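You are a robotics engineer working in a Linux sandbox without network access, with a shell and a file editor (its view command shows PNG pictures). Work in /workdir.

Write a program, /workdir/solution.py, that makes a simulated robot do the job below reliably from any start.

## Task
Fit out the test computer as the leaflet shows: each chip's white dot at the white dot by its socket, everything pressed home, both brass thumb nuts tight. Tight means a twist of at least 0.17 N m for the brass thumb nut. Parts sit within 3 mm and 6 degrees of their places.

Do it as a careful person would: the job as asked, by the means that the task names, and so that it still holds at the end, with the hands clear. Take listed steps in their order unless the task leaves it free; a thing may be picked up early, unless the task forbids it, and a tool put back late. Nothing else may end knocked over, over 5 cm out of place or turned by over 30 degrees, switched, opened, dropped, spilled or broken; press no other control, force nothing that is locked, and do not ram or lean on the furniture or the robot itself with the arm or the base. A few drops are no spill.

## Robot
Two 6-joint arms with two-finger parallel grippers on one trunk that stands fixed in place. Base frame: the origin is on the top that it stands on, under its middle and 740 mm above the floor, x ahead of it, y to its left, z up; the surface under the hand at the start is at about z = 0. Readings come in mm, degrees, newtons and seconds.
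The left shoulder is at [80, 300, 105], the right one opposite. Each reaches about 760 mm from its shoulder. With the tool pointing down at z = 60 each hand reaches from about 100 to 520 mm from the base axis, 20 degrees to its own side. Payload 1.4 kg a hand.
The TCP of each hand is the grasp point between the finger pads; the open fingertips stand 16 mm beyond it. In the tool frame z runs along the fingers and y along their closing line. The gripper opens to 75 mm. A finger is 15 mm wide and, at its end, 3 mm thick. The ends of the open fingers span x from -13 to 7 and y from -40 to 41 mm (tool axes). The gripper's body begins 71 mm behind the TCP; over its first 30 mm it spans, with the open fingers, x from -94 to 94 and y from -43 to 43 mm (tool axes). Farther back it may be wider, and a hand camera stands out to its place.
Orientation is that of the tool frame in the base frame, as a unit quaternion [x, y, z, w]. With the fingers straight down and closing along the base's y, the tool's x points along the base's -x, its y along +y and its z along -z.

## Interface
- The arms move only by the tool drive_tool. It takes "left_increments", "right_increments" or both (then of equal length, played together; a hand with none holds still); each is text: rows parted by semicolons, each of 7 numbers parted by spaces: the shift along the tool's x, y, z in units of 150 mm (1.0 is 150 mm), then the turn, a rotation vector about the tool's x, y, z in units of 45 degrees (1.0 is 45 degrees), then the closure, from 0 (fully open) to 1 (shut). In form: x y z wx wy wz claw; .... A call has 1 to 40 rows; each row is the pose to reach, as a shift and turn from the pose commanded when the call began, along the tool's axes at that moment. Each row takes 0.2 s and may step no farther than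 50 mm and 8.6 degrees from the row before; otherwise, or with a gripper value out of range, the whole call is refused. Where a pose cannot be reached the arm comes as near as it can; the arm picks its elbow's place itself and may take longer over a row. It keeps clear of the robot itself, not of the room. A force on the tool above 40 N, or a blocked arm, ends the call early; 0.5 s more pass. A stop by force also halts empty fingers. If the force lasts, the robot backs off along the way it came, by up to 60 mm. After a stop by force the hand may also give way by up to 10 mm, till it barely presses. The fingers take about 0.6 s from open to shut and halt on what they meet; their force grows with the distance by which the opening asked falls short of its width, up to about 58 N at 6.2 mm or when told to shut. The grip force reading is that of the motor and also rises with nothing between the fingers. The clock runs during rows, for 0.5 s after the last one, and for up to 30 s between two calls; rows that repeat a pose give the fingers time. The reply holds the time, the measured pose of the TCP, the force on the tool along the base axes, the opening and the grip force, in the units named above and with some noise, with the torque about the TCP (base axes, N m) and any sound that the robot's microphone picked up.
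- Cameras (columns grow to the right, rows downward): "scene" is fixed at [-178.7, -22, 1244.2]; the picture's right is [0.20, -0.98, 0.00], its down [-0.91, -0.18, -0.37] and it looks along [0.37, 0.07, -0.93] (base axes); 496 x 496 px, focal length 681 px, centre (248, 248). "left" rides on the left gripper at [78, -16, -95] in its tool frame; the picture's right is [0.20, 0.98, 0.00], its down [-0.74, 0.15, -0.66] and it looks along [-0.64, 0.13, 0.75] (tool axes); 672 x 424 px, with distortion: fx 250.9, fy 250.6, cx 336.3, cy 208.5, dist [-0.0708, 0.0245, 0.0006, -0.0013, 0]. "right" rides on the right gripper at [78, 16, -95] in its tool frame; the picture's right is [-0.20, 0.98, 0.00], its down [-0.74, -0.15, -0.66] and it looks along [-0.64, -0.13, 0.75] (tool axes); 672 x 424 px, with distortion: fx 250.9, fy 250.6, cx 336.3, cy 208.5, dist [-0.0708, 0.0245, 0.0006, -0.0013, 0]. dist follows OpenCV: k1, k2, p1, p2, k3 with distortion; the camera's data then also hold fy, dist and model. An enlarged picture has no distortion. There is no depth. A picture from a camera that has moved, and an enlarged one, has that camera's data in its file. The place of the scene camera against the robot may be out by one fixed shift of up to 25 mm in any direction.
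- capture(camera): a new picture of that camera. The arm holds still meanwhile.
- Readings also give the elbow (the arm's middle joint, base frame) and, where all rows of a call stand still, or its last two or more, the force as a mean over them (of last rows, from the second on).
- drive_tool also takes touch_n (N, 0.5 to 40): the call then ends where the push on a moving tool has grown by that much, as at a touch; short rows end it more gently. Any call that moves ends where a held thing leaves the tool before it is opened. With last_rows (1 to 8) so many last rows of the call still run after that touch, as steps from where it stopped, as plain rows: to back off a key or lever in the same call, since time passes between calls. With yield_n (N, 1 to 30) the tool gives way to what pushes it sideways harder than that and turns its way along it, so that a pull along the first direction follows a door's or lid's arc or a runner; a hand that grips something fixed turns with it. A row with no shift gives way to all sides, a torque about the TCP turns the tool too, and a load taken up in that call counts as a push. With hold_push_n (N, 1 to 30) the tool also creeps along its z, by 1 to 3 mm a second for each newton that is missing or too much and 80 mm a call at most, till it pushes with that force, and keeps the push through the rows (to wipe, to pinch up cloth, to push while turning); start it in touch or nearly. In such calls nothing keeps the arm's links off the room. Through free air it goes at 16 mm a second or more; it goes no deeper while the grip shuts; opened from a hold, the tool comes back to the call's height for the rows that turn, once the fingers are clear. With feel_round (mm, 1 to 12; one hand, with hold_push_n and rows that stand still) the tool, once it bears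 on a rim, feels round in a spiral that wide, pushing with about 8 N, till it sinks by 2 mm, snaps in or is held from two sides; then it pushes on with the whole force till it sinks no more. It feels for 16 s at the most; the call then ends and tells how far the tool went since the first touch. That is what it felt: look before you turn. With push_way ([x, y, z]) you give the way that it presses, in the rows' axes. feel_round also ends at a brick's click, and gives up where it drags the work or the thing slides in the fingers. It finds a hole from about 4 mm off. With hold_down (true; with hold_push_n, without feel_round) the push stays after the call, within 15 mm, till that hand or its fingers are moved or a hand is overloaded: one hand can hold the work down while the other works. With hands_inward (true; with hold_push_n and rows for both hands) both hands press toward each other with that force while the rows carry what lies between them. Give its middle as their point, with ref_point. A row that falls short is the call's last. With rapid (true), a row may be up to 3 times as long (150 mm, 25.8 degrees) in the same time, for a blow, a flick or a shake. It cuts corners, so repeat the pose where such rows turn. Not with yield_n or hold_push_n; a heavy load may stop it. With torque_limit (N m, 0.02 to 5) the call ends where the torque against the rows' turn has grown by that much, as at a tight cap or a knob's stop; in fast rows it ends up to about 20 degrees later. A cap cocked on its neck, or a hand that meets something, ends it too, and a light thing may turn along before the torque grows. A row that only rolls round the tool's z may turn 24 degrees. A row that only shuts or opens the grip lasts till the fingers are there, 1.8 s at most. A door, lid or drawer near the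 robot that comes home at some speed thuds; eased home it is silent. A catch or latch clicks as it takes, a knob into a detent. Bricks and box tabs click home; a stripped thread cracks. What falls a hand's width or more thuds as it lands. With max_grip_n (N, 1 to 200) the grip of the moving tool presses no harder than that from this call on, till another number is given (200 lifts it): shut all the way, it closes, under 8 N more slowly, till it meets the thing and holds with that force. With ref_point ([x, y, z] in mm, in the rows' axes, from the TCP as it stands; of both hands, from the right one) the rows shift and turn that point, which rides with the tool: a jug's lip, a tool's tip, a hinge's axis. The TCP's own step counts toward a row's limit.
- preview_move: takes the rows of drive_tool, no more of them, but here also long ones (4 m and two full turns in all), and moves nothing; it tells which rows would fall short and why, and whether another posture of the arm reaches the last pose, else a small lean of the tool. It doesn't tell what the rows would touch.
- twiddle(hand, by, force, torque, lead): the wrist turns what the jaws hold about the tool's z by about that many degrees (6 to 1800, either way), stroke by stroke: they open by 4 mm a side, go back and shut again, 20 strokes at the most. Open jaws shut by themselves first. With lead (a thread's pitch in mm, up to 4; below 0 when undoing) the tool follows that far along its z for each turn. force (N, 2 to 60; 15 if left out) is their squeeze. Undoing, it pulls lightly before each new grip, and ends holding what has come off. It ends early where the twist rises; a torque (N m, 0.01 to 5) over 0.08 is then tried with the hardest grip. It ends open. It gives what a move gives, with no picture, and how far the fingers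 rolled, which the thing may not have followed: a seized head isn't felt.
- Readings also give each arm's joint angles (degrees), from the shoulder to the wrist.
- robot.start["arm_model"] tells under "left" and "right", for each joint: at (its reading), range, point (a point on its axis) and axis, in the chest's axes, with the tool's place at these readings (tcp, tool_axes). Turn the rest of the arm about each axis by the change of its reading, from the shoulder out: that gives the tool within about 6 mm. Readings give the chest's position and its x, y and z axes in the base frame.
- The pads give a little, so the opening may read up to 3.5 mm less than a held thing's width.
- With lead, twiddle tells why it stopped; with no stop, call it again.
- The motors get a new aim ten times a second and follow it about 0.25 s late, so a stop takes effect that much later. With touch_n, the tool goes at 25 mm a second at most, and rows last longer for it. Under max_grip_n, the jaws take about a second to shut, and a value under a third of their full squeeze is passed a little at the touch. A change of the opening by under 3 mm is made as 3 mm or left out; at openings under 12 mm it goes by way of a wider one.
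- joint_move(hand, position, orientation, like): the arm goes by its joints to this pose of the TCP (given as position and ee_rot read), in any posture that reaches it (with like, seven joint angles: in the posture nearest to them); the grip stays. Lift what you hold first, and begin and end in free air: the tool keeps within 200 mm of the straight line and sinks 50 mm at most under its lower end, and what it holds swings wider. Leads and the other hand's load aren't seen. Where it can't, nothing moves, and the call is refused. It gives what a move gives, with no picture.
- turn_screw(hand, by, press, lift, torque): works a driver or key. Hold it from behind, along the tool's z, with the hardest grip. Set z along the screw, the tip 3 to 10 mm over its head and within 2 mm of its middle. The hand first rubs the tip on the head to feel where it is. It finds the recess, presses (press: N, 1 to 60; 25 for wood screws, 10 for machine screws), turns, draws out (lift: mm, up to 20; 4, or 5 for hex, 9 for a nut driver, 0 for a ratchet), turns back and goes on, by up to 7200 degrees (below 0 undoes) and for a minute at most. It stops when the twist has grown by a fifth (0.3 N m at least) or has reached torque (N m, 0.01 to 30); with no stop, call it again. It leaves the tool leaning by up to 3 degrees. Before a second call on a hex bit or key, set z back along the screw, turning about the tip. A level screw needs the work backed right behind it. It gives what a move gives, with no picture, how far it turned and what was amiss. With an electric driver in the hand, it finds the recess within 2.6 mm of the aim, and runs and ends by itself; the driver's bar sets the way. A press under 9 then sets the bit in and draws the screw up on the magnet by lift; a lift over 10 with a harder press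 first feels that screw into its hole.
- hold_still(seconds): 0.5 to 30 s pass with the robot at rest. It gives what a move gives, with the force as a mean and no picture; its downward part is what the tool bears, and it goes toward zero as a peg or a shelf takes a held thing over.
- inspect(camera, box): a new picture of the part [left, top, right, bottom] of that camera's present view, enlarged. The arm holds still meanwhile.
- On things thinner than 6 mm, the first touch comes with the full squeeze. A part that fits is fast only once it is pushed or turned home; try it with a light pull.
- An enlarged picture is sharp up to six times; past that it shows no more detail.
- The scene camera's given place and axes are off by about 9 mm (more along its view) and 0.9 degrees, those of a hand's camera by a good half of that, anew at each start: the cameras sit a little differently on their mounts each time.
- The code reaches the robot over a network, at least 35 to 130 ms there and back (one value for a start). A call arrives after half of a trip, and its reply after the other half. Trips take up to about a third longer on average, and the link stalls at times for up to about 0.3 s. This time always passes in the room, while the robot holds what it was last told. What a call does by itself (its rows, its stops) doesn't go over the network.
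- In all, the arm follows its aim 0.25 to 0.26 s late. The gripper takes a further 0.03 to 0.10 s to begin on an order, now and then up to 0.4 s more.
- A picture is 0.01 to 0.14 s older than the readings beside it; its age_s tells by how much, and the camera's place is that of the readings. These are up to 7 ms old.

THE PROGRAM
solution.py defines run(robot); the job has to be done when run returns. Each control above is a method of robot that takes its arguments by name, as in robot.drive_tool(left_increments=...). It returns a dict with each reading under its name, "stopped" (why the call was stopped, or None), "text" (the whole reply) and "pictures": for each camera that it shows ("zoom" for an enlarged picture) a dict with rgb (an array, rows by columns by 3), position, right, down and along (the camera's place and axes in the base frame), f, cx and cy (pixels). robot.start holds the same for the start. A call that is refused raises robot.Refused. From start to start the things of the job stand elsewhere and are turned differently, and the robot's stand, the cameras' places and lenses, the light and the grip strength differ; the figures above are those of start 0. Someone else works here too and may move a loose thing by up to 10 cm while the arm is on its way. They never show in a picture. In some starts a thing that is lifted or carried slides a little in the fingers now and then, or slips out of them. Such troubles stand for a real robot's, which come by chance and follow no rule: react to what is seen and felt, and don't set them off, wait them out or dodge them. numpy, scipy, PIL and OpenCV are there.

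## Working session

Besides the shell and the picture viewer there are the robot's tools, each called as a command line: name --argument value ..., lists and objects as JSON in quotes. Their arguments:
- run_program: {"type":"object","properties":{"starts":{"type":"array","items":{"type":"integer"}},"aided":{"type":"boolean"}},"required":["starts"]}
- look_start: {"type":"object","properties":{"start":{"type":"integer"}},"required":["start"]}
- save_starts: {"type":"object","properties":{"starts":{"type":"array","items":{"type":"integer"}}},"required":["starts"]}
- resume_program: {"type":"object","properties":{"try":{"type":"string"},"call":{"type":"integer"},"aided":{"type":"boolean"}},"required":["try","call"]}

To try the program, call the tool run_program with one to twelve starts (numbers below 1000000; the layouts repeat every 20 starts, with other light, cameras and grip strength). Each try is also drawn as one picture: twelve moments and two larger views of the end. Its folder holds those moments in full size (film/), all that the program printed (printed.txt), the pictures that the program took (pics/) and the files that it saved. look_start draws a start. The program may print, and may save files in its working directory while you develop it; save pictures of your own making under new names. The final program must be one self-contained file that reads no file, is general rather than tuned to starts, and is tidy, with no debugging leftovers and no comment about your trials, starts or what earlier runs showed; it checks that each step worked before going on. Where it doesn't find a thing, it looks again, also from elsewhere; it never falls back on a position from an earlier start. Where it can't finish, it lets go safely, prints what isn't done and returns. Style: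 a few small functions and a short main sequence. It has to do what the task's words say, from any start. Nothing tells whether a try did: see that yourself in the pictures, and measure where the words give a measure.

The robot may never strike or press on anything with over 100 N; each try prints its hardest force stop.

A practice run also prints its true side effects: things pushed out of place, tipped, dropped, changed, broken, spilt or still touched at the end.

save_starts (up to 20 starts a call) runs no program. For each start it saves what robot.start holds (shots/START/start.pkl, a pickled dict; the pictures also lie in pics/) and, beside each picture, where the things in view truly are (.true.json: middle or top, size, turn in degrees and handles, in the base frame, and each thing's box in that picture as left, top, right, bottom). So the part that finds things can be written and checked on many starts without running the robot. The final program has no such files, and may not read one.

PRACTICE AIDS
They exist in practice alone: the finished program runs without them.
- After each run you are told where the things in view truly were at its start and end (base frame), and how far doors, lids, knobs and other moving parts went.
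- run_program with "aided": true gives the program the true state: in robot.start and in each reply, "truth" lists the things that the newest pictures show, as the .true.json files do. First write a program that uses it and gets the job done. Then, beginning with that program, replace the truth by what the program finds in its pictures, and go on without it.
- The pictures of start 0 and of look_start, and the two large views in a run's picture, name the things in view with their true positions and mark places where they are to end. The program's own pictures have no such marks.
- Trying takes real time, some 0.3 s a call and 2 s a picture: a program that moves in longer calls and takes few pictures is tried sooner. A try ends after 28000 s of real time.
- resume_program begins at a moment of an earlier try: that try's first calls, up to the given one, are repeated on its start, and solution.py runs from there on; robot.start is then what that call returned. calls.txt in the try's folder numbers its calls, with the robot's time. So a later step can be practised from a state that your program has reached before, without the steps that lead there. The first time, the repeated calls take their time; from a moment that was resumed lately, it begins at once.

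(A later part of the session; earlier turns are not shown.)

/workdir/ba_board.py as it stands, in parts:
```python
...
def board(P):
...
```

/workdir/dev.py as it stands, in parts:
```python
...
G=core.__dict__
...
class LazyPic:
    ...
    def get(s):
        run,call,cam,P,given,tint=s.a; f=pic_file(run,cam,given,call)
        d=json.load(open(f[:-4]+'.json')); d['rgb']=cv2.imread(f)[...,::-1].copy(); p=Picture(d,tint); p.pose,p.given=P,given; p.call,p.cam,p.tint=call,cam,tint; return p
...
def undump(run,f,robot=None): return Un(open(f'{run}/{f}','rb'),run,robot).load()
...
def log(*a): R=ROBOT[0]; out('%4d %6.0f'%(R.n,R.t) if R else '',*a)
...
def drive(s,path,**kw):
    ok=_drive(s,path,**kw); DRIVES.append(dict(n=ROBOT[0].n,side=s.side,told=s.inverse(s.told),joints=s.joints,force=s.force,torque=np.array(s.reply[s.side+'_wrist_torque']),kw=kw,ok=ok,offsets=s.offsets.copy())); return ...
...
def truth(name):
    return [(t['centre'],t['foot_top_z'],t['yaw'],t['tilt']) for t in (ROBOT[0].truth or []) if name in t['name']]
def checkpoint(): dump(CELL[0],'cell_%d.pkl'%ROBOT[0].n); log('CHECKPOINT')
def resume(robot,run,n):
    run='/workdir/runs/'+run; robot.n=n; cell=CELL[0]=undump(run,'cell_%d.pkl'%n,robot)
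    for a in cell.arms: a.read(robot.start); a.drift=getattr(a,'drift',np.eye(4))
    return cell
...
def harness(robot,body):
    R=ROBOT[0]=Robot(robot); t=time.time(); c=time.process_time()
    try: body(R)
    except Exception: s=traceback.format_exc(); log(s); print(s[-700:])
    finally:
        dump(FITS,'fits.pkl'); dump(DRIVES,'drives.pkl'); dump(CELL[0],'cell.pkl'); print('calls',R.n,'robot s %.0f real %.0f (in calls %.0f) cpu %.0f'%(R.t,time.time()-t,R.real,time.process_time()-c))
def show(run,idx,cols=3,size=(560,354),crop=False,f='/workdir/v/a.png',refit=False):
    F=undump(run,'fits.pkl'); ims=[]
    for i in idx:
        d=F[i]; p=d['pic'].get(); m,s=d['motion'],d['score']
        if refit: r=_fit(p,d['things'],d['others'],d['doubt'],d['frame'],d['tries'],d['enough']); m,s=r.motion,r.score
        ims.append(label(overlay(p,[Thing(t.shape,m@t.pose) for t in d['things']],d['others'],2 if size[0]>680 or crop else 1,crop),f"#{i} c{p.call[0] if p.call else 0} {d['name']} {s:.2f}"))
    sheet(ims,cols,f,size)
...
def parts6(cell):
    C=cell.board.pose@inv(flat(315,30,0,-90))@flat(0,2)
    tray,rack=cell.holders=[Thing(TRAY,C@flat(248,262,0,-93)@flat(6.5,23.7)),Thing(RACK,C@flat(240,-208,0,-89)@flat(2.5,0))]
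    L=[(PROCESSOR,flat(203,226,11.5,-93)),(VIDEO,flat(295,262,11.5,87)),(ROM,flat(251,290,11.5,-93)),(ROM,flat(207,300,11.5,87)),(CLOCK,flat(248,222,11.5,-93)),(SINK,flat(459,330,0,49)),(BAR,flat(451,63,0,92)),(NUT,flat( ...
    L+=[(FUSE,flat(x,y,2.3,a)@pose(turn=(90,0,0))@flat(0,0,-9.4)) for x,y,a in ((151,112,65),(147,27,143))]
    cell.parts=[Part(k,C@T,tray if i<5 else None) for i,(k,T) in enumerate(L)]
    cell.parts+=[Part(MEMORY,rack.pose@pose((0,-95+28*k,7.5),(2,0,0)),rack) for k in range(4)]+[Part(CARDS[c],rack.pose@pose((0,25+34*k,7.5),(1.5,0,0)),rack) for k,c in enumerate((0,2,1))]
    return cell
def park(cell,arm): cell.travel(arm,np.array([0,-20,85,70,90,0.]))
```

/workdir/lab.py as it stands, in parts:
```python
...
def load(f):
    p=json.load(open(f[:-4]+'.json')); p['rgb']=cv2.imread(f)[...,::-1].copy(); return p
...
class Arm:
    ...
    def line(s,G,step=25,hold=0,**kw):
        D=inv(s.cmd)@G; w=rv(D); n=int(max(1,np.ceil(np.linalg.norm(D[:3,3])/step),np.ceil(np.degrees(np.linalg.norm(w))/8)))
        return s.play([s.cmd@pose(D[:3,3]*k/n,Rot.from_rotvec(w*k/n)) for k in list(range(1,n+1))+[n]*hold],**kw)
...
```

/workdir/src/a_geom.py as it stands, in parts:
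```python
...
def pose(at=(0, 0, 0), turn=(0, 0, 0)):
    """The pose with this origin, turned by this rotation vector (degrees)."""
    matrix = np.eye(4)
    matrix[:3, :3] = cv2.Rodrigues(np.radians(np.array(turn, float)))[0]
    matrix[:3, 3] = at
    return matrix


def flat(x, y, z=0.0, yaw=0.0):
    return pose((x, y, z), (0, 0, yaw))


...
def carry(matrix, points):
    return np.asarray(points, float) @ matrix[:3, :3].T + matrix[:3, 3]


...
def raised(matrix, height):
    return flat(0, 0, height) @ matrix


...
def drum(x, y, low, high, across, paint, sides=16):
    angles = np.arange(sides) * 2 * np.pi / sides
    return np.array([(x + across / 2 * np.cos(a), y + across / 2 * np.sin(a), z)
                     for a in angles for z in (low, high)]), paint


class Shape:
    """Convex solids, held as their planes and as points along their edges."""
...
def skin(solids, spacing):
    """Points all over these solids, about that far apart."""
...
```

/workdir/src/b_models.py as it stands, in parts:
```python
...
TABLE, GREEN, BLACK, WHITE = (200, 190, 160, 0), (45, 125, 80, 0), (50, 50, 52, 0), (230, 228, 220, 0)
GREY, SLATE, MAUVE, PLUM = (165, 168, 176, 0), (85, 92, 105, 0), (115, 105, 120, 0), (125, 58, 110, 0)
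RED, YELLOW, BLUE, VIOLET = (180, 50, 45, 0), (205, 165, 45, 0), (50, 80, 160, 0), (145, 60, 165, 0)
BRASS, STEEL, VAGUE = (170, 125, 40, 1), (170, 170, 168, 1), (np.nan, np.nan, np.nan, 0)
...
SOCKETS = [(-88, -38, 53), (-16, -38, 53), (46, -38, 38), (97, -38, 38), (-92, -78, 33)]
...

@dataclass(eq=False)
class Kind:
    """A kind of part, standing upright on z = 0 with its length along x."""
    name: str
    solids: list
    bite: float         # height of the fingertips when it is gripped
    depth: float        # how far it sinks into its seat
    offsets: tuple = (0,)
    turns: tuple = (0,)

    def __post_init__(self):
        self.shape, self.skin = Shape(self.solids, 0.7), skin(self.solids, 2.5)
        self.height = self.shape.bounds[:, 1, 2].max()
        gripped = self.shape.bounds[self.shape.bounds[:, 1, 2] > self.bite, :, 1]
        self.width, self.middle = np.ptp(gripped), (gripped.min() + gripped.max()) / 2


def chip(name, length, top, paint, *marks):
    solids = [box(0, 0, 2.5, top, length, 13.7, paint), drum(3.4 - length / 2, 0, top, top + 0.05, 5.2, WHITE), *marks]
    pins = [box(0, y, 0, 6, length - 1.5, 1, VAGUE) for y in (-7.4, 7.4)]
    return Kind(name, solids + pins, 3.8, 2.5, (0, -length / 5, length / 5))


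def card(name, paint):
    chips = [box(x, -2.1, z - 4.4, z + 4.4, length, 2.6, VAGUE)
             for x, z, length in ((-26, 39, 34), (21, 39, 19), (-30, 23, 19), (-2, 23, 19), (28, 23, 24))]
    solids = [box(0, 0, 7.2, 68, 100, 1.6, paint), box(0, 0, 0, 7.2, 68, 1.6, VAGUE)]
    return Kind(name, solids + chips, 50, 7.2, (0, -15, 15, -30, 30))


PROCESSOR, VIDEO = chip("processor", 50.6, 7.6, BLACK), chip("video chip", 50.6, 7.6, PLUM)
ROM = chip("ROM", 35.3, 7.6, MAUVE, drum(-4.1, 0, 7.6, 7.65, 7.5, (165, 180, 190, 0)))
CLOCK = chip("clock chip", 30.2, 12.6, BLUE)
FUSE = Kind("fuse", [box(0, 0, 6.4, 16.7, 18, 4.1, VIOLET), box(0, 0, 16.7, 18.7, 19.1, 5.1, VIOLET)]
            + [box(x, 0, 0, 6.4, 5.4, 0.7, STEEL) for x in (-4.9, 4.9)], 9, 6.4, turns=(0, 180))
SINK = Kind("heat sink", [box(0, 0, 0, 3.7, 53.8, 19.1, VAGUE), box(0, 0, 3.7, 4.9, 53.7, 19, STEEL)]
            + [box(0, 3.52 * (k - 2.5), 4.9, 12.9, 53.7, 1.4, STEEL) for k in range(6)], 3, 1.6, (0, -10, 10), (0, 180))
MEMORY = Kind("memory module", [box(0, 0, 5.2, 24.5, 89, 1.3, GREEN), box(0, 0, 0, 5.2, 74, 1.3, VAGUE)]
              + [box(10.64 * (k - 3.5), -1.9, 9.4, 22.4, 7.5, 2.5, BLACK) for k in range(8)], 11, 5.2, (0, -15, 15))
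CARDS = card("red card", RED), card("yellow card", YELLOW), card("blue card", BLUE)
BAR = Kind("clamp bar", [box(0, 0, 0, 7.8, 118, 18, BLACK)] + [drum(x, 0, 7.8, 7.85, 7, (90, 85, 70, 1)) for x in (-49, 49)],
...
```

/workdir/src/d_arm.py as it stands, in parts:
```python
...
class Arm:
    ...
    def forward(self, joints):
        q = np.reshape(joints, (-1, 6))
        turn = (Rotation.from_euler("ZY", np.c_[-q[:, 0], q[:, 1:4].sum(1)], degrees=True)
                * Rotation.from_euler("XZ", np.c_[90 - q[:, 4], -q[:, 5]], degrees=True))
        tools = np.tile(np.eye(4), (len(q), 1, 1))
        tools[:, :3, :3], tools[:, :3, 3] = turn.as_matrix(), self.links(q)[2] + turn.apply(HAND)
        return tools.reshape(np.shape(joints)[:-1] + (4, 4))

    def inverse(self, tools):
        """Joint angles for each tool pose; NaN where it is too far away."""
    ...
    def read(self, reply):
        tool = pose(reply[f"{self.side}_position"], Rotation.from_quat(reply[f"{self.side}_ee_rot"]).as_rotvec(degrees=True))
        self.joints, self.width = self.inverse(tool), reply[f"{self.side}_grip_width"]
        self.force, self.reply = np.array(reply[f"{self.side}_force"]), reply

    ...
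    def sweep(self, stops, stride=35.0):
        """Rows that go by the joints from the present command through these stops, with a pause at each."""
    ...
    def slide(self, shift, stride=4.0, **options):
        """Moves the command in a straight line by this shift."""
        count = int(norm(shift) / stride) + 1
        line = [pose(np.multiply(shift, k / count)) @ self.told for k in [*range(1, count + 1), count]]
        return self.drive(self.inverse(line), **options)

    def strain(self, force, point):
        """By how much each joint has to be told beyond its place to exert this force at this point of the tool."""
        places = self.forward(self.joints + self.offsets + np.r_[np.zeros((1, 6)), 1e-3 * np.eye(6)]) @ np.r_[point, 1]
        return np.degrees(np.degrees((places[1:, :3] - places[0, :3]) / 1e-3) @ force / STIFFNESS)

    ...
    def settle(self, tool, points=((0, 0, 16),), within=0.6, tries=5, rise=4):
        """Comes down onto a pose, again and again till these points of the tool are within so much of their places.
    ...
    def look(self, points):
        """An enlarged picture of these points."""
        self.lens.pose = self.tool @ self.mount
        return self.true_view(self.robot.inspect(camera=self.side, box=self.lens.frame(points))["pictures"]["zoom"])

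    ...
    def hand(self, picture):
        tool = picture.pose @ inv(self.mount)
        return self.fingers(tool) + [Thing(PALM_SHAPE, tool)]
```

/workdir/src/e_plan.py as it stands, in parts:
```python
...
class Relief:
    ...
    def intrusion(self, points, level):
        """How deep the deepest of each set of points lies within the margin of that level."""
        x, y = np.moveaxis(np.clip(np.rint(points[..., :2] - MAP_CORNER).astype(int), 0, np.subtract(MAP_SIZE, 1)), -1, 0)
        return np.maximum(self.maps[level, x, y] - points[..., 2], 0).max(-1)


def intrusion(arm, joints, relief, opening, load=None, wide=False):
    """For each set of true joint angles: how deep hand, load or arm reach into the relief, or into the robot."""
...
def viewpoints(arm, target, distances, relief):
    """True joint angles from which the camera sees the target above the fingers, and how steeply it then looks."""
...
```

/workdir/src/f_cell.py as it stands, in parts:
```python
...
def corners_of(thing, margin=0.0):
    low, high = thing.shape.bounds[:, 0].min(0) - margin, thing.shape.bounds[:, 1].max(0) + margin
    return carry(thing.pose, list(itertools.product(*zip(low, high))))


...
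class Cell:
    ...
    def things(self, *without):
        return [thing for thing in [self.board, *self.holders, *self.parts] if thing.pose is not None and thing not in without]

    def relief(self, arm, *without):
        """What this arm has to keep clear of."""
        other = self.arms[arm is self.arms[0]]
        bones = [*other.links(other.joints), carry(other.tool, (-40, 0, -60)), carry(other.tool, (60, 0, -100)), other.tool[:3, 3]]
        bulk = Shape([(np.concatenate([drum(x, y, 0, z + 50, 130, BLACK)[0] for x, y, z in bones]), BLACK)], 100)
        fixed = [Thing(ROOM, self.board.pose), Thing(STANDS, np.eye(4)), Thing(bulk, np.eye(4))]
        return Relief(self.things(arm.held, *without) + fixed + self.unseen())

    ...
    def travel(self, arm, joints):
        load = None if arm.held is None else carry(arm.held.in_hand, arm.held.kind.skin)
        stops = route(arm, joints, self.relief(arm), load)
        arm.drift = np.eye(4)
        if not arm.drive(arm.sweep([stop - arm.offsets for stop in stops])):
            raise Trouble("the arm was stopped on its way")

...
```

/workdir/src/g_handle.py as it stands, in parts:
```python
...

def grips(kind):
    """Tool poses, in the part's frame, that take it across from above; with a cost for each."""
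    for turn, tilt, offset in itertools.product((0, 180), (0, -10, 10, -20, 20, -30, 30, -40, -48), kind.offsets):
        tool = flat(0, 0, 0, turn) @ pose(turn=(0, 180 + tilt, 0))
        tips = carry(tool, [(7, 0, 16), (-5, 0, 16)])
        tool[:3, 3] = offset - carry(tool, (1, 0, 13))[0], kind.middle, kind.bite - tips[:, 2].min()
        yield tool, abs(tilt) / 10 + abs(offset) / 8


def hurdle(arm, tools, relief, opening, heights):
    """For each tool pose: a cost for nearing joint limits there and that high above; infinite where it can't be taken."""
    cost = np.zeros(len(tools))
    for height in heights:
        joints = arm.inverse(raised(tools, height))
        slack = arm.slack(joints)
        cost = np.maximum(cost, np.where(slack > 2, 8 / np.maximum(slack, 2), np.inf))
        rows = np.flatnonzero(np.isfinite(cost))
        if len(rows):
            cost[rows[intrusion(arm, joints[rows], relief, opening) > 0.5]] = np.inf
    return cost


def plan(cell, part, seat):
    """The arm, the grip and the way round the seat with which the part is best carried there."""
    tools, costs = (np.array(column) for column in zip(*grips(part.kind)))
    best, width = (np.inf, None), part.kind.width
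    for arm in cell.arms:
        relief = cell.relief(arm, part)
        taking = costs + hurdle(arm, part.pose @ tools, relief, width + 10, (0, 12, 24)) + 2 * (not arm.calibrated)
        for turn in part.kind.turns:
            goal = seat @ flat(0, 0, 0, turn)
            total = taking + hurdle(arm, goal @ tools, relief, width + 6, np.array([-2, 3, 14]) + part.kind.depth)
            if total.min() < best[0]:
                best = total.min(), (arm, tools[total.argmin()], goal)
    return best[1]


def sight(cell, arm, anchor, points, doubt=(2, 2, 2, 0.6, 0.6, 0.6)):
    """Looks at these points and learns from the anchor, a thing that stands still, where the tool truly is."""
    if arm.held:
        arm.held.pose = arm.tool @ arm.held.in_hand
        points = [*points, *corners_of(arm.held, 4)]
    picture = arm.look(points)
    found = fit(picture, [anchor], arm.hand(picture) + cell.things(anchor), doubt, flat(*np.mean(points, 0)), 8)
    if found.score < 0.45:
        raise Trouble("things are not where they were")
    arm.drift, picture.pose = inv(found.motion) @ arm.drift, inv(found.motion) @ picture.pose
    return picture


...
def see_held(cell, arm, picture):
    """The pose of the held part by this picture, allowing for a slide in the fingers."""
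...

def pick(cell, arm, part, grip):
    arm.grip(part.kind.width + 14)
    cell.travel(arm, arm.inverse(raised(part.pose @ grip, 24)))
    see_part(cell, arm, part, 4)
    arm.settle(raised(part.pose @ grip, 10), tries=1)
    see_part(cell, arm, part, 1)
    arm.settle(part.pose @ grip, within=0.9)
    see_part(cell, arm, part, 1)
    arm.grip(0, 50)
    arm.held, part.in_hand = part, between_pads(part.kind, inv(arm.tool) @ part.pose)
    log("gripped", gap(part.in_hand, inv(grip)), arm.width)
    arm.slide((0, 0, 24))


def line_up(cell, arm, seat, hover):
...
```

```bash
cd /workdir; cat truths.py | head -30; ls shots/0 shots/0/pics; python - <<'E'
import json,glob,pickle
from dev import *
B=pickle.load(open('boards.pkl','rb')); print(type(B))
for st in range(20):
    T={}
    for f in glob.glob(f'shots/{st}/pics/*.true.json'):
        d=json.load(open(f)); d=d if isinstance(d,list) else d.get('things',d)
        for t in d: T[(t['name'],tuple(t['centre']))]=t
    print(st,[(t['name'][:9],[int(c) for c in t['centre']],int(t['yaw']),t['tilt']) for t in T.values() if (t['tilt']>3 or ('fuse' in t['name'] and t['centre'][2]>4) ) and 'leaf' not in t['name'] and not('fuse' in t['name'] and t['centre'][2]<4)])
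E
```

```text
import json
allt={}
for i in range(20):
    seen={}
    for c in ['scene','left','right']:
        for t in json.load(open(f'shots/{i}/pics/000_{c}.true.json'))['things']:
            seen[(t['name'],tuple(t['centre']))]=t
    allt[i]=list(seen.values())
names=sorted({t['name'] for v in allt.values() for t in v})
print(names)
for n in names:
    if 'memory' in n or 'blue' in n or 'yellow' in n: continue
    print(n, [t['size'] for v in allt.values() for t in v if t['name']==n][0])
    for i in range(20):
        print('  ',i,' | '.join(f"{[int(x) for x in t['centre']]} y{t['yaw']:.0f} t{t['tilt']}" for t in allt[i] if t['name']==n))
shots/0:
pics
start.pkl

shots/0/pics:
000_left.json
000_left.png
000_left.true.json
000_right.json
000_right.png
000_right.true.json
000_scene.json
000_scene.png
000_scene.true.json
<class 'dict'>
0 [('clock chi', [338, 227, 9], 161, 23)]
1 [('blade fus', [359, 486, 6], 92, 89)]
2 []
3 []
4 []
5 []
6 []
7 []
8 []
9 []
10 [('blade fus', [227, 492, 4], -166, 68)]
11 []
12 [('blade fus', [395, 259, 9], 137, 90)]
13 []
14 [('blade fus', [352, 514, 9], -11, 90)]
15 [('blade fus', [415, 595, 9], 28, 90)]
16 [('blade fus', [482, -5, 11], 159, 90)]
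17 []
18 []
19 []
```

```bash
cd /workdir; python - <<'E'
s=open('src/b_models.py').read()
a=s.index('@dataclass(eq=False)\nclass Kind')
s=s[:a]+'''@dataclass(eq=False)
class Kind:
    """A kind of part, standing on z = 0; it is gripped across y."""
    name: str
    solids: list
    bite: float             # height of the fingertips when it is gripped
    depth: float = 0.0      # how far it sinks into its seat
    offsets: tuple = (0,)   # where along x it may be gripped
    turns: tuple = (0,)     # the ways round it may go

    def __post_init__(self):
        self.shape, self.skin = Shape(self.solids, 0.7), skin(self.solids, 2.5)
        self.height = self.shape.bounds[:, 1, 2].max()
        gripped = self.shape.bounds[self.shape.bounds[:, 1, 2] > self.bite, :, 1]
        self.width, self.middle = np.ptp(gripped), (gripped.min() + gripped.max()) / 2


def chip(name, length, top, paint, *marks):
    solids = [box(0, 0, 2.5, top, length, 13.7, paint), drum(3.4 - length / 2, 0, top, top + 0.05, 5.2, WHITE), *marks]
    pins = [box(0, y, 0, 6, length - 1.5, 1, VAGUE) for y in (-7.4, 7.4)]
    return Kind(name, solids + pins, 3.8, 2.5, (0, -length / 5, length / 5))


def card(name, paint):
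    chips = [box(x, -2.1, z - 4.4, z + 4.4, length, 2.6, VAGUE)
             for x, z, length in ((-26, 39, 34), (21, 39, 19), (-30, 23, 19), (-2, 23, 19), (28, 23, 24))]
    solids = [box(0, 0, 7.2, 68, 100, 1.6, paint), box(0, 0, 0, 7.2, 68, 1.6, VAGUE)]
    return Kind(name, solids + chips, 50, 7.2, (0, -15, 15, -30, 30))


def rounded(length, width, radius, height, paint):
    corners = [drum(i * (length / 2 - radius), j * (width / 2 - radius), 0, height, 2 * radius, paint)[0] for i in (-1, 1) for j in (-1, 1)]
    return np.concatenate(corners), paint


PROCESSOR, VIDEO = chip("processor", 50.6, 7.6, BLACK), chip("video chip", 50.6, 7.6, PLUM)
ROM = chip("ROM", 35.3, 7.6, MAUVE, drum(-4.1, 0, 7.6, 7.65, 7.5, (165, 180, 190, 0)))
CLOCK = chip("clock chip", 30.2, 12.6, BLUE)
CHIPS = PROCESSOR, VIDEO, ROM, CLOCK
FUSE = Kind("fuse", [box(0, 0, 6.4, 16.7, 4.1, 18, VIOLET), box(0, 0, 16.7, 18.7, 5.1, 19.1, VIOLET)]
            + [box(0, y, 0, 6.4, 0.7, 5.4, STEEL) for y in (-4.9, 4.9)], 15, 6.4, turns=(0, 180))
FUSE_HEAD = flat(0, 0, 17.7)
LIE = pose((0, 0, 2.55), (0, -87.2, 0)) @ inv(FUSE_HEAD)
LYING_FUSE = Kind("fuse", [(carry(LIE, corners), paint) for corners, paint in FUSE.solids], 0.3)
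SINK = Kind("heat sink", [box(0, 0, 0, 3.7, 53.8, 19.1, VAGUE), box(0, 0, 3.7, 4.9, 53.7, 19, STEEL)]
            + [box(0, 3.52 * (k - 2.5), 4.9, 12.9, 53.7, 1.4, STEEL) for k in range(6)], 3, 1.6, (0, -10, 10), (0, 180))
MEMORY = Kind("memory module", [box(0, 0, 5.2, 24.5, 89, 1.3, GREEN), box(0, 0, 0, 5.2, 74, 1.3, VAGUE)]
              + [box(10.64 * (k - 3.5), -1.9, 9.4, 22.4, 7.5, 2.5, BLACK) for k in range(8)], 11, 5.2, (0, -15, 15))
CARDS = card("red card", RED), card("yellow card", YELLOW), card("blue card", BLUE)
BAR = Kind("clamp bar", [rounded(118, 18, 4, 7.8, BLACK)] + [drum(x, 0, 7.8, 7.85, 7, (90, 85, 70, 1)) for x in (-49, 49)],
           1.5, 15, (0, -15, 15), (0, 180))
NUT = Kind("thumb nut", [drum(0, 0, 4.7, 13, 22, BRASS, 24), drum(0, 0, 0, 4.7, 11.4, BRASS), drum(0, 0, 13, 13.05, 6.4, (60, 45, 20, 1))],
           4.5, 7, turns=tuple(range(0, 360, 20)))

# What goes where on the board, in the leaflet's order.
SEATS = ([(kind, flat(x, y, 16.2)) for kind, (x, y, _) in zip((PROCESSOR, VIDEO, ROM, ROM, CLOCK), SOCKETS)]
         + [(FUSE, flat(x, -76, 16.6, 90)) for x in (-26, 16)] + [(SINK, flat(-16, -38, 22.3))]
         + [(MEMORY, flat(68, 14 + 24 * k, 16.3)) for k in (3, 2, 1, 0)]
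         + [(kind, flat(-55, 72 - 26 * k, 18.2)) for k, kind in enumerate(CARDS)]
         + [(BAR, flat(-55, 46, 86.4, 90))] + [(NUT, flat(-55, y, 94.2)) for y in (95, -3)])


@dataclass(eq=False)
class Part:
    kind: Kind
    pose: np.ndarray
    holder: Thing = None
    in_hand: np.ndarray = None
    seated: bool = False

    @property
    def shape(self):
        return self.kind.shape
'''
open('src/b_models.py','w').write(s)
s=open('src/g_handle.py').read()
a=s.index('def grips'); b=s.index('def sight(')
s=s[:a]+'''def grips(kind):
    """Tool poses, in the part's frame, that take it across from above; and a cost for each."""
    tools, costs = [], []
    for turn, tilt, offset in itertools.product((0, 180), (0, -10, 10, -20, 20, -30, 30, -38, -46), kind.offsets):
        tool = flat(0, 0, 0, turn) @ pose(turn=(0, 180 + tilt, 0))
        pad, tips = carry(tool, (1 - 6 * np.clip(tilt / 25, -1, 1), 0, 16)), carry(tool, [(7, 0, 16), (-5, 0, 16)])
        tools.append(flat(offset - pad[0], kind.middle, kind.bite - tips[:, 2].min()) @ tool)
        costs.append(abs(tilt) / 10 + abs(offset) / 8)
    return np.array(tools), np.array(costs)


def lean(in_fuse):
    """The angle from a fuse's axis to the tool's, about their closing line."""
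    return np.degrees(np.arctan2(in_fuse[..., 0, 2], -in_fuse[..., 2, 2]))


def upright(in_fuse):
    """The tool's pose in a fuse's frame once the fuse has been swung in line with it."""
    return FUSE_HEAD @ pose(turn=(0, lean(in_fuse), 0)) @ inv(FUSE_HEAD) @ in_fuse


def hurdle(arm, tools, relief, opening):
    """For each row of tool poses: a cost for nearing joint limits; infinite where one of them can't be taken."""
    cost = np.zeros(len(tools))
    for column in tools.transpose(1, 0, 2, 3):
        joints = arm.inverse(column)
        slack = arm.slack(joints)
        cost = np.maximum(cost, np.where(slack > 2, 8 / np.maximum(slack, 2), np.inf))
        rows = np.flatnonzero(np.isfinite(cost))
        if len(rows):
            cost[rows[intrusion(arm, joints[rows], relief, opening) > 0.5]] = np.inf
    return cost


@dataclass
class Move:
    """A part's pose, as turned to suit the grip, and the pose to which that arm can carry it."""
    cost: float
    arm: Arm
    part: Part
    start: np.ndarray
    grip: np.ndarray
    goal: np.ndarray


def plan(arm, relief, part, goal, kind=None):
    """The best way for this arm to carry a part to a goal: a seat for that kind, else a place on the table."""
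    takes, costs = grips(part.kind)
    puts, way = takes, [flat(0, 0, height) for height in (0, 12, 24)]
    starts = [part.pose @ flat(0, 0, 0, turn) for turn in part.kind.turns]
    taking = np.array([hurdle(arm, start @ np.array(way) @ takes[:, None], relief, part.kind.width + 10) for start in starts])
    if kind:
        way = [flat(0, 0, kind.depth + height) for height in (-2, 3, 14)]
        way += [flat(0, 0, kind.depth, -turn) for turn in (50, 100) if kind is NUT]
    if kind is FUSE and part.kind is LYING_FUSE:
        leans = abs(lean(inv(LIE) @ takes))
        puts, costs = np.array([upright(inv(LIE) @ take) for take in takes]), np.where(leans < 60, leans / 20, np.inf)
    goals = [goal @ flat(0, 0, 0, turn) for turn in (kind or part.kind).turns]
    putting = np.array([hurdle(arm, end @ np.array(way) @ puts[:, None], relief, part.kind.width + 6) for end in goals])
    total = costs + taking.min(0) + putting.min(0) + 2 * (not arm.calibrated)
    best = total.argmin()
    return Move(total[best], arm, part, starts[taking[:, best].argmin()], takes[best], goals[putting[:, best].argmin()])


'''+s[b:]
s=s.replace('''def pick(cell, arm, part, grip):
    arm.grip''','''def pick(cell, move):
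    arm, part, grip = move.arm, move.part, move.grip
    part.pose = move.start
    arm.grip''')
open('src/g_handle.py','w').write(s)
s=open('dev.py').read()
s=s.replace("(FUSE,flat(x,y,2.3,a)@pose(turn=(90,0,0))@flat(0,0,-9.4))","(LYING_FUSE,flat(x,y,0,a+90)@flat(-8.3,0))")
open('dev.py','w').write(s)
E
cat > solution.py <<'E'
import sys; sys.path.insert(0,'/workdir')
from dev import *
def top_press(cell,arm,part,seat,n):
    T=arm.tool; g=inv(seat)@T; tips=carry(g,[(7,0,16),(-5,0,16)]); low=tips[tips[:,2].argmin()] if abs(np.diff(tips[:,2]))>1 else tips.mean(0)
    g[:3,3]+=np.array([0,0,part.kind.height+5])-low; point=carry(inv(g),(0,0,part.kind.height+5))
    arm.grip(0,30); arm.settle(seat@g,tries=2); arm.slide((0,0,-9),2); q0=arm.inverse(arm.told); at=lambda:carry(inv(seat)@arm.tool,point)-(0,0,part.kind.height)
    log('top',at(),arm.force)
    for k in n:
        arm.drive(arm.sweep([q0+arm.strain((0,0,-k),point)],4)); log('push',k,at(),arm.force,truth('fuse'))
    arm.drive(arm.sweep([q0],10)); log('relaxed',at(),arm.force); arm.slide((0,0,30))
def body(robot):
    cell=parts6(resume(robot,'020_start6',56))
    for pi,si in ((9,5),(10,6)):
        part=cell.parts[pi]; seat=cell.board.pose@SEATS[si][1]; arm=cell.arms[0]; park(cell,cell.arms[1])
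        J,st=viewpoints(arm,part.pose[:3,3],(200,),cell.relief(arm)); cell.travel(arm,J[st.argmax()]); p=arm.look(corners_of(part,30))
        R=[]
        for flip in (0,180):
            P=part.pose@flat(8.3,0)@flat(0,0,0,flip)@flat(-8.3,0); f=G['fit'](p,[Part(LYING_FUSE,P)],arm.hand(p),(4,4,.3,.3,.3,4),None,8); R.append((f.score,f.motion@P))
        part.pose=max(R,key=lambda r:r[0])[1]
        moves=[plan(a,cell.relief(a,part),part,seat,FUSE) for a in cell.arms]; log([m.cost for m in moves]); move=min(moves,key=lambda m:m.cost)
        if not np.isfinite(move.cost): continue
        arm,seat=move.arm,move.goal; log(arm.side,lean(inv(LIE)@move.grip),gap(np.eye(4),move.grip))
        if arm.side=='right': park(cell,cell.arms[0])
        pick(cell,move); part.kind,part.in_hand=FUSE,part.in_hand@LIE; checkpoint()
        around=carry(seat, list(itertools.product((-25, 25), (-25, 25), (0,))))
        a=lean(inv(part.in_hand)); put=upright(inv(part.in_hand)); s=np.sign(a); log('lean',a,gap(np.eye(4),put))
        def arc(angle,extra=0): return seat@flat(s*(4.4+17.7*np.sin(np.radians(angle))+extra),0,2+17.7*np.cos(np.radians(angle))-17.7)@put
        cell.travel(arm,arm.inverse(raised(arc(abs(a),3),16)))
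        see_held(cell,arm,sight(cell,arm,cell.board,around))
        arm.settle(arc(abs(a),3),tries=2,within=1); see_held(cell,arm,sight(cell,arm,cell.board,around)); log(truth('fuse'))
        arm.grip(0,5); log(arm.width)
        path=[arc(x) for x in np.linspace(abs(a),-4,8)]; arm.drive(arm.aim(np.array(path+path[-1:]))+arm.lag); log('swung',gap(path[-1],arm.tool),arm.force,truth('fuse'))
        arm.grip(0,50); arm.slide((0,0,9)); part.in_hand=inv(put)
        p=sight(cell,arm,cell.board,around); part.pose=arm.tool@part.in_hand
        f=G['fit'](p,[part],arm.hand(p)+cell.things(part),(1,.7,1,1,15,1),part.pose@FUSE_HEAD,16,.85); part.in_hand=inv(arm.tool)@f.motion@part.pose; log('lean',lean(inv(part.in_hand)),truth('fuse')); checkpoint()
        line_up(cell,arm,seat,part.kind.depth+4); held=inv(arm.tool)@part.pose; checkpoint()
        at=lambda:gap(seat,arm.tool@held)
        arm.slide((0,0,-part.kind.depth-4-2),2); log('down',at(),arm.force,truth('fuse'))
        see_held(cell,arm,sight(cell,arm,cell.board,around)); log('landed',gap(seat,part.pose))
        q0=arm.inverse(arm.told)
        for n in (4,8,12,16):
            arm.drive(arm.sweep([q0+arm.strain((0,0,-n),part.in_hand[:3,3])],4)); log('push',n,at(),arm.force,truth('fuse'))
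        arm.drive(arm.sweep([q0],10)); log('relaxed',at(),arm.force)
        arm.grip(part.kind.width+12); arm.slide((0,0,25)); arm.held=None; part.pose=seat
        p=sight(cell,arm,cell.board,around); f=G['fit'](p,[part],arm.hand(p)+cell.things(part),(.3,.3,2,1,1,.3),None,6); log('released',gap(seat,f.motion@seat),truth('fuse'))
        top_press(cell,arm,part,seat,(10,20,30))
        p=sight(cell,arm,cell.board,around); f=G['fit'](p,[part],arm.hand(p)+cell.things(part),(.3,.3,2,1,1,.3),None,6); log('pressed',gap(seat,f.motion@seat),truth('fuse'))
        if arm.side=='right': park(cell,arm)
def run(robot): harness(robot,body)
E
```

```text
(no output)
```

resume_program --try "runs/020_start6" --call 56 --aided true

```text
start 6: the program ran to its end; ended at 227 s after 56 calls; force stops 0; side effects: none; picture: runs/032_start6/film.png
truly, at the start (base frame, mm): card clamp bar middle [451.0, 63.0, 4.0], turned 2.0 degrees; processor chip middle [203.0, 226.0, 16.0], turned -93.0 degrees; video chip middle [295.0, 262.0, 16.0], turned 87.0 degrees; test rom chip middle [207.0, 300.0, 16.0], turned 87.0 degrees; test rom chip middle [251.0, 290.0, 16.0], turned -93.0 degrees; clock chip middle [248.0, 222.0, 18.0], turned -93.0 degrees; heat sink middle [459.0, 330.0, 6.0], turned 49.0 degrees; blade fuse middle [147.0, 27.0, 3.0], turned 143.0 degrees; blade fuse middle [151.0, 112.0, 3.0], turned 65.0 degrees; memory module middle [146.0, -208.0, 20.0], turned -89.0 degrees; memory module middle [174.0, -208.0, 20.0], turned -89.0 degrees; memory module middle [202.0, -208.0, 20.0], turned -89.0 degrees; memory module middle [230.0, -208.0, 20.0], turned -89.0 degrees; blue plug-in card middle [300.0, -207.0, 41.0], turned -89.0 degrees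; yellow plug-in card middle [334.0, -207.0, 41.0], turned -89.0 degrees; red plug-in card middle [266.0, -207.0, 41.0], turned -89.0 degrees
truly, at the end (base frame, mm): card clamp bar middle [451.0, 63.0, 4.0], turned 2.0 degrees; video chip middle [295.0, 262.0, 16.0], turned 87.0 degrees; test rom chip middle [207.0, 300.0, 16.0], turned 87.0 degrees; test rom chip middle [251.0, 290.0, 16.0], turned -93.0 degrees; clock chip middle [248.0, 222.0, 18.0], turned -93.0 degrees; heat sink middle [459.0, 330.0, 6.0], turned 49.0 degrees; blade fuse middle [257.0, 12.0, 17.0], turned -84.0 degrees; blade fuse middle [151.0, 112.0, 3.0], turned 65.0 degrees; memory module middle [146.0, -208.0, 20.0], turned -89.0 degrees; memory module middle [174.0, -208.0, 20.0], turned -89.0 degrees; memory module middle [202.0, -208.0, 20.0], turned -89.0 degrees; memory module middle [230.0, -208.0, 20.0], turned -89.0 degrees; blue plug-in card middle [300.0, -207.0, 41.0], turned -89.0 degrees; yellow plug-in card middle [334.0, -207.0, 41.0], turned -89.0 degrees; red plug-in card middle [266.0, -207.0, 41.0], turned -89.0 degrees; brass thumb nut middle [456.0, -52.0, 7.0], turned -144.0 degrees
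calls 112 robot s 227 real 59 (in calls 52) cpu 7
```

```bash
cd /workdir; cut -c1-260 runs/032_start6/log.txt
```

```text
  59    138    fit#0 body fuse 0.85 n=121 [-5.9 -2.2 -0.1 -0.  -0.  -0.4] 0.0s
  59    138    fit#1 body fuse 0.43 n=149 [-0.1 -5.   0.  -0.  -0.   0.3] 0.2s
  59    138 [np.float64(inf), np.float64(inf)]
  62    141    fit#2 body fuse 0.77 n=157 [-4.7 -1.3  0.  -0.   0.  -0.7] 0.0s
  62    141    fit#3 body fuse 0.38 n=129 [-0.9  4.4  0.   0.   0.  -0. ] 0.2s
  62    141 [np.float64(3.06186053741279), np.float64(inf)]
  62    141 left -49.2 [ -4.33   0.    17.22   0.   142.     0.  ]
  65    148    fit#4 sight fuse 0.68 n=151 [ 2.5 -6.1 -1.  -0.7  0.7  1.2] 0.3s
  67    150    fit#5 sight fuse 0.68 n=122 [ 0.9 -0.3 -0.2 -0.5 -0.  -0.1] 0.2s
  73    160    fit#6 sight fuse 0.76 n=108 [-0.9  0.3  0.3 -0.6  0.7 -0.7] 0.0s
  74    162 gripped [-2.2   0.   -0.36 -0.    0.14 -0.  ] 17.8
  75    165 CHECKPOINT
  75    165 lean -49.33813638311684 [  7.82  -0.    32.28  -0.   180.     0.  ]
  77    169    fit#7 sight BOARD 0.79 n=793 [-1.7 -0.2 -0.5 -0.1  0.3 -0. ] 0.2s
  77    169    fit#8 see_held fuse 0.94 n=60 [ 0.7  0.3  0.5  0.2 -0.1 -0.7] 0.0s
  77    169    fit#9 see_held fuse 0.91 n=58 [ 0.6 -0.1  1.2 -0.5 -1.1 -0.9] 0.0s
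  80    174    fit#10 sight BOARD 0.80 n=724 [-0.7 -1.3 -0.5 -0.1  0.1 -0.2] 0.2s
  80    174    fit#11 see_held fuse 0.75 n=60 [ 0.7  0.3  0.5  0.6 -0.1 -0.2] 0.1s
  80    174    fit#12 see_held fuse 0.92 n=57 [ 0.5 -0.2  1.6 -0.4 -1.6 -0.8] 0.0s
  80    174 SLID 0.7476512629648632 0.9233984175576664
  80    174 [([228.0, 15.0, 30.0], [22.0, 38.0], -90.0, 52), ([151.0, 112.0, 3.0], [0.0, 5.0], 65.0, 90)]
  81    176 18.7
  82    178 swung [-15.02   3.06 -12.31   1.69   2.64  -0.48] [-4.   1.5 -0.3] [([225.0, 17.0, 22.0], [19.0, 25.0], -91.0, 92), ([151.0, 112.0, 3.0], [0.0, 5.0], 65.0, 90)]
  85    181    fit#13 sight BOARD 0.80 n=680 [ 0.8  1.   0.4 -0.  -0.   0.1] 0.2s
  85    181    fit#14 body fuse 0.36 n=124 [-1.8  0.2  4.3  0.6 18.6  0.1] 0.5s
  85    181 lean 18.593880519925946 [([237.0, 14.0, 29.0], [25.0, 32.0], -90.0, 94), ([151.0, 112.0, 3.0], [0.0, 5.0], 65.0, 90)]
  85    181 CHECKPOINT
  86    181    fit#15 sight BOARD 0.77 n=660 [-0.1  0.1  0.   0.   0.2  0.1] 0.1s
  86    181    fit#16 see_held fuse 0.40 n=123 [ 0.2 -0.1  0.2 -0.1  0.  -0. ] 0.1s
  86    181    fit#17 see_held fuse 0.50 n=100 [-0.  -0.1  0.3 -0.2  1.1  0. ] 0.3s
  86    181 miss [ 10.64  -1.12   9.62  -1.53 -19.75   0.3 ] in hand [ 0.18 -0.08  0.19 -0.13  0.03 -0.03]
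  91    191    fit#18 sight BOARD 0.75 n=781 [ 1.3 -0.3  0.6  0.  -0.3  0.2] 0.2s
  91    191    fit#19 see_held fuse 0.32 n=141 [ 0.1  0.8  0.1  0.7  0.  -0.4] 0.1s
  91    191    fit#20 see_held fuse 0.35 n=145 [-1.3  0.5  1.1  0.2  2.4  0.1] 0.3s
  91    191 miss [ 1.7  -1.26  0.68 -0.85 -0.32  0.68] in hand [ 0.07  0.78  0.15  0.75  0.05 -0.44]
  93    194    fit#21 sight BOARD 0.78 n=766 [-0.3 -0.  -0.1 -0.  -0.   0. ] 0.2s
  93    194    fit#22 see_held fuse 0.36 n=140 [ 0.1  0.5  0.1  0.1 -0.  -0. ] 0.1s
  93    194    fit#23 see_held fuse 0.35 n=144 [ 1.1  0.6 -0.4  0.3 -2.6 -0. ] 0.3s
  93    194 miss [-0.07  0.08  0.62  0.57 -0.04 -0.4 ] in hand [ 0.1   0.53  0.1   0.12 -0.03 -0.  ]
  93    194 CHECKPOINT
  94    197 down [ 0.52  0.26 -0.34 -0.55  0.04  0.29] [ 0.7 -2.   2.4] [([244.0, 14.0, 30.0], [24.0, 36.0], -90.0, 114), ([151.0, 112.0, 3.0], [0.0, 5.0], 65.0, 90)]
  95    197    fit#24 sight BOARD 0.80 n=971 [ 0.1 -0.2  0.  -0.1 -0.2 -0.1] 0.3s
  95    197    fit#25 see_held fuse 0.30 n=70 [-0.   0.2 -0.  -0.1 -0.   0. ] 0.1s
  95    197    fit#26 see_held fuse 0.45 n=89 [-1.1  0.1  0.4  0.   1.5  0.1] 0.3s
  95    197 SLID 0.30389114742831363 0.4512601584760277
  95    197 landed [-0.75 -0.14  0.22 -0.53  1.79  0.56]
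  96    199 push 4 [ 0.18  0.49 -0.51 -0.45  0.24  0.4 ] [-0.9  0.4  5.4] [([244.0, 14.0, 30.0], [24.0, 36.0], -90.0, 114), ([151.0, 112.0, 3.0], [0.0, 5.0], 65.0, 90)]
  97    200 push 8 [ 0.14  0.74 -0.99 -0.55  0.35  0.27] [-0.6 -0.8  9.6] [([244.0, 14.0, 30.0], [24.0, 36.0], -90.0, 113), ([151.0, 112.0, 3.0], [0.0, 5.0], 65.0, 90)]
  98    202 push 12 [-0.32  0.86 -1.28 -0.53  0.47  0.15] [-1.3  0.8 12.9] [([244.0, 14.0, 30.0], [23.0, 36.0], -90.0, 113), ([151.0, 112.0, 3.0], [0.0, 5.0], 65.0, 90)]
  99    203 push 16 [-0.64  0.97 -1.61 -0.32  0.47  0.31] [-1.2 -0.7 15.8] [([244.0, 14.0, 30.0], [23.0, 36.0], -90.0, 113), ([151.0, 112.0, 3.0], [0.0, 5.0], 65.0, 90)]
 100    205 relaxed [-0.23 -0.06 -0.2  -0.55  0.25  0.27] [ 1.  -1.1  3. ]
 103    209    fit#27 sight BOARD 0.78 n=753 [-0.2 -0.4  0.3  0.1  0.1 -0. ] 0.2s
 103    209    fit#28 body fuse 0.17 n=78 [-0.1 -0.  -5.8  0.1 -0.5 -0. ] 0.2s
 103    209 released [-0.12 -0.01 -5.82  0.13 -0.49 -0.01] [([257.0, 12.0, 17.0], [14.0, 19.0], -84.0, 90), ([151.0, 112.0, 3.0], [0.0, 5.0], 65.0, 90)]
 106    216 top [ 0.66  0.23 -3.85] [-0.9 -0.2  0.4]
 107    218 push 10 [ -2.63   3.82 -11.62] [-0.2  2.   6.4] [([257.0, 12.0, 17.0], [14.0, 19.0], -84.0, 90), ([151.0, 112.0, 3.0], [0.0, 5.0], 65.0, 90)]
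 108    220 push 20 [ -2.6    4.32 -12.1 ] [ 0.1 -1.2 15.9] [([257.0, 12.0, 17.0], [14.0, 19.0], -84.0, 90), ([151.0, 112.0, 3.0], [0.0, 5.0], 65.0, 90)]
 109    222 push 30 [ -3.36   6.5  -14.96] [-1.3  0.5 23.6] [([257.0, 12.0, 17.0], [14.0, 19.0], -84.0, 90), ([151.0, 112.0, 3.0], [0.0, 5.0], 65.0, 90)]
 110    224 relaxed [-0.83  3.12 -9.99] [ 1.6 -2.3 -0.9]
 112    227    fit#29 sight BOARD 0.80 n=727 [-0.5 -0.2 -0.  -0.   0.  -0.1] 0.2s
 112    227    fit#30 body fuse 0.18 n=79 [-0.1 -0.  -4.9 -0.2 -0.5  0. ] 0.2s
 112    227 pressed [-0.11 -0.01 -4.88 -0.17 -0.47  0.02] [([257.0, 12.0, 17.0], [14.0, 19.0], -84.0, 90), ([151.0, 112.0, 3.0], [0.0, 5.0], 65.0, 90)]
```

```bash
cd /workdir; python -c "
from dev import *
class R: pass
c=undump('/workdir/runs/032_start6','cell_75.pkl',R()); a=c.arms[0]; print(a.lag)
for d in undump('runs/032_start6','drives.pkl'):
    if 65<d['n']<86: print(d['n'],a.forward(d['told']+d['offsets'])[:3,3],a.forward(d['joints']+d['offsets'])[:3,3],d['told']-d['joints'],d['force'])
show('runs/032_start6',[2,6,9,12,14,26],3,(620,392))"
```

```text
[ 0.3   0.76  0.59 -1.32  0.93 -0.13]
66 [157.24  29.45  24.56] [157.56  28.95  25.44] [-0.27 -0.07  0.44 -0.44 -0.47 -0.02] [-0.6  0.4  1.8]
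68 [157.91  29.26  14.78] [157.88  28.7   18.3 ] [-0.2   0.45  0.51 -0.79 -0.25 -0.15] [0.3 0.3 4.5]
69 [158.1   29.28  13.36] [157.88  28.71  18.21] [-0.18  0.77  0.48 -0.86 -0.18 -0.35] [0.4 0.2 3.9]
70 [158.29  29.31  11.98] [157.89  28.71  18.22] [-0.09  1.    0.54 -1.07  0.06 -0.29] [-0.1  1.4  4.9]
71 [158.48  29.35  10.6 ] [157.59  28.61  18.02] [-0.02  1.14  0.62 -1.27  0.33 -0.45] [-0.4  2.5  6.3]
72 [158.84  29.44   9.35] [157.73  28.61  17.93] [ 0.26  1.08  0.85 -1.69  0.94 -0.29] [-0.1  2.7  7.3]
74 [158.84  29.44   9.35] [158.2   26.73  17.84] [ 0.14  0.96  0.85 -1.12  0.95 -0.45] [-0.3  2.7  6.7]
75 [158.86  29.41  33.45] [157.44  29.56  31.63] [ 0.13 -0.41 -0.17  0.16  0.64  0.05] [-0.5  0.  -1.1]
76 [230.28   9.81  60.72] [228.9    9.84  60.24] [ 0.01  0.31 -0.58  0.53  0.51  0.65] [-1.8  1.4 -0.5]
78 [230.26   9.93  35.05] [231.04   8.85  47.74] [-0.07  1.33  1.25 -1.65 -0.16 -0.16] [ 2.1 -1.2  8.5]
79 [228.89  10.53  33.27] [231.27   9.05  47.69] [ 0.05  1.62  1.32 -1.51 -0.25  0.06] [0.7 0.1 7.6]
81 [228.89  10.53  33.27] [227.66  11.08  35.38] [ 0.01  0.23  0.11 -0.48  0.28  0.13] [-1.   0.4  0.6]
82 [244.71   8.78  38.95] [230.77  11.49  38.12] [-0.93  0.16 -0.93 -1.34  1.27 -0.46] [-4.   1.5 -0.3]
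83 [244.71   8.78  38.95] [230.77  11.39  38.12] [-0.94  0.14 -0.91 -1.35  1.27 -0.47] [-3.5  1.  -1.1]
84 [244.72   8.76  47.97] [241.48   9.66  45.23] [-0.08 -0.31 -0.37 -0.11  0.52 -0.07] [-2.8  0.7 -1.3]
```

View /workdir/v/a.png

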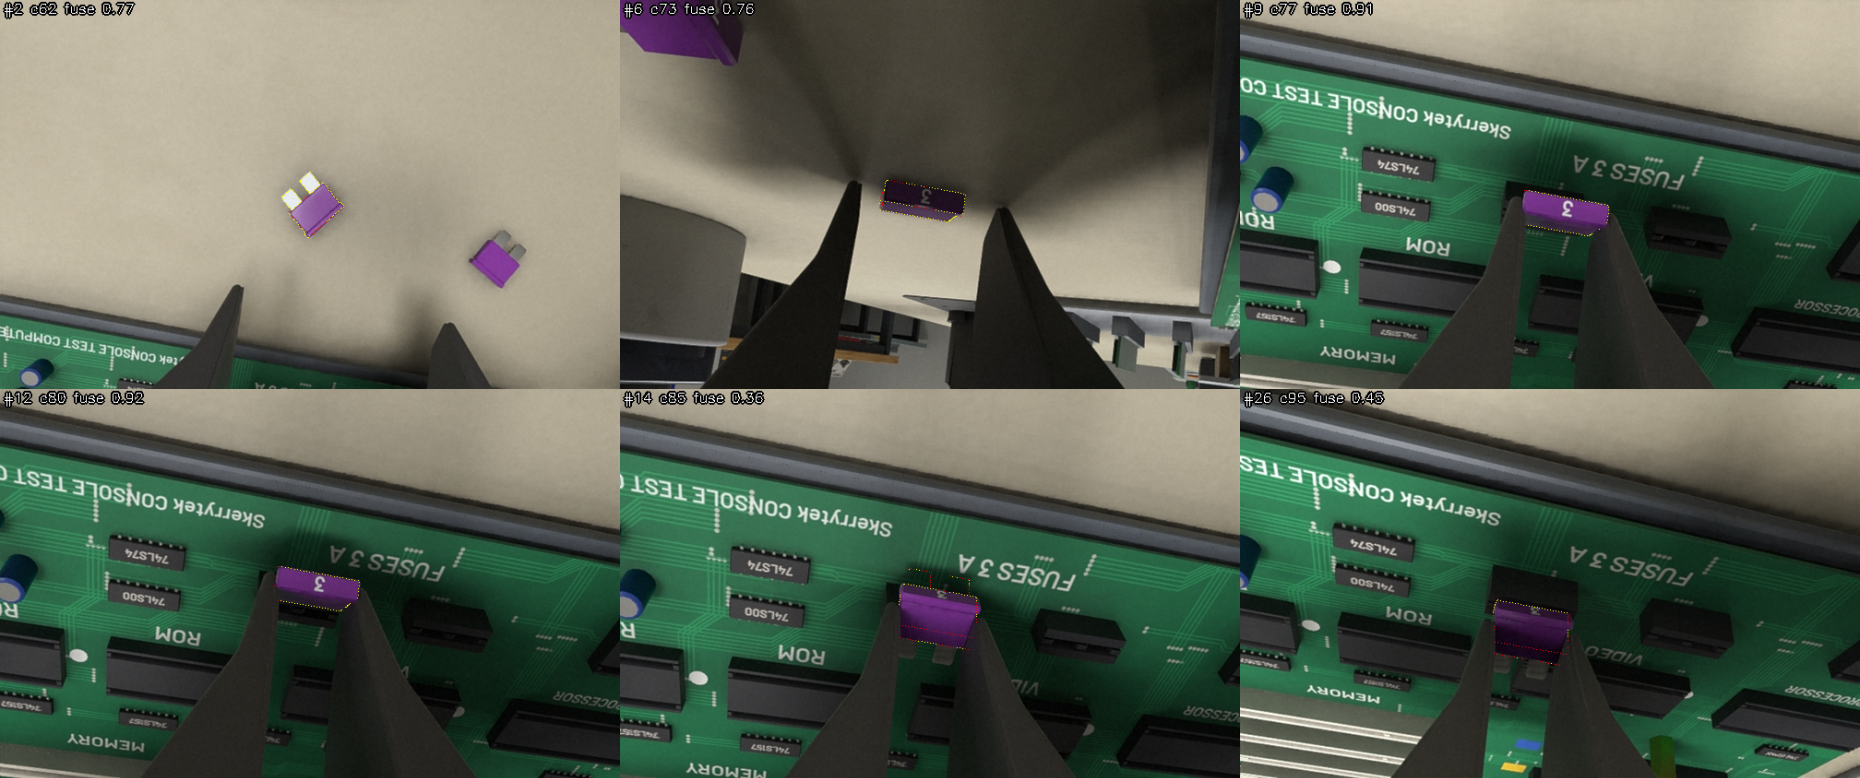

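```bash
cd /workdir; python - <<'E'
s=open('src/g_handle.py').read()
s=s.replace("""    arm.settle(part.pose @ grip, within=0.9)
""","""    arm.settle(raised(part.pose @ grip, 5), within=0.8)
    arm.slide((0, 0, -5), 2)
""").replace("arm.settle(raised(part.pose @ grip, 10), tries=1)","arm.settle(raised(part.pose @ grip, 11), tries=1)")
open('src/g_handle.py','w').write(s)
s=open('solution.py').read()
s=s.replace("arm.settle(arc(abs(a),3),tries=2,within=1);","arm.settle(raised(arc(abs(a),4),9),within=1); arm.slide((0,0,-9),3);")
s=s.replace("for pi,si in ((9,5),(10,6)):","for pi,si in ((10,6),):")
open('solution.py','w').write(s)
E
```

```text
(no output)
```

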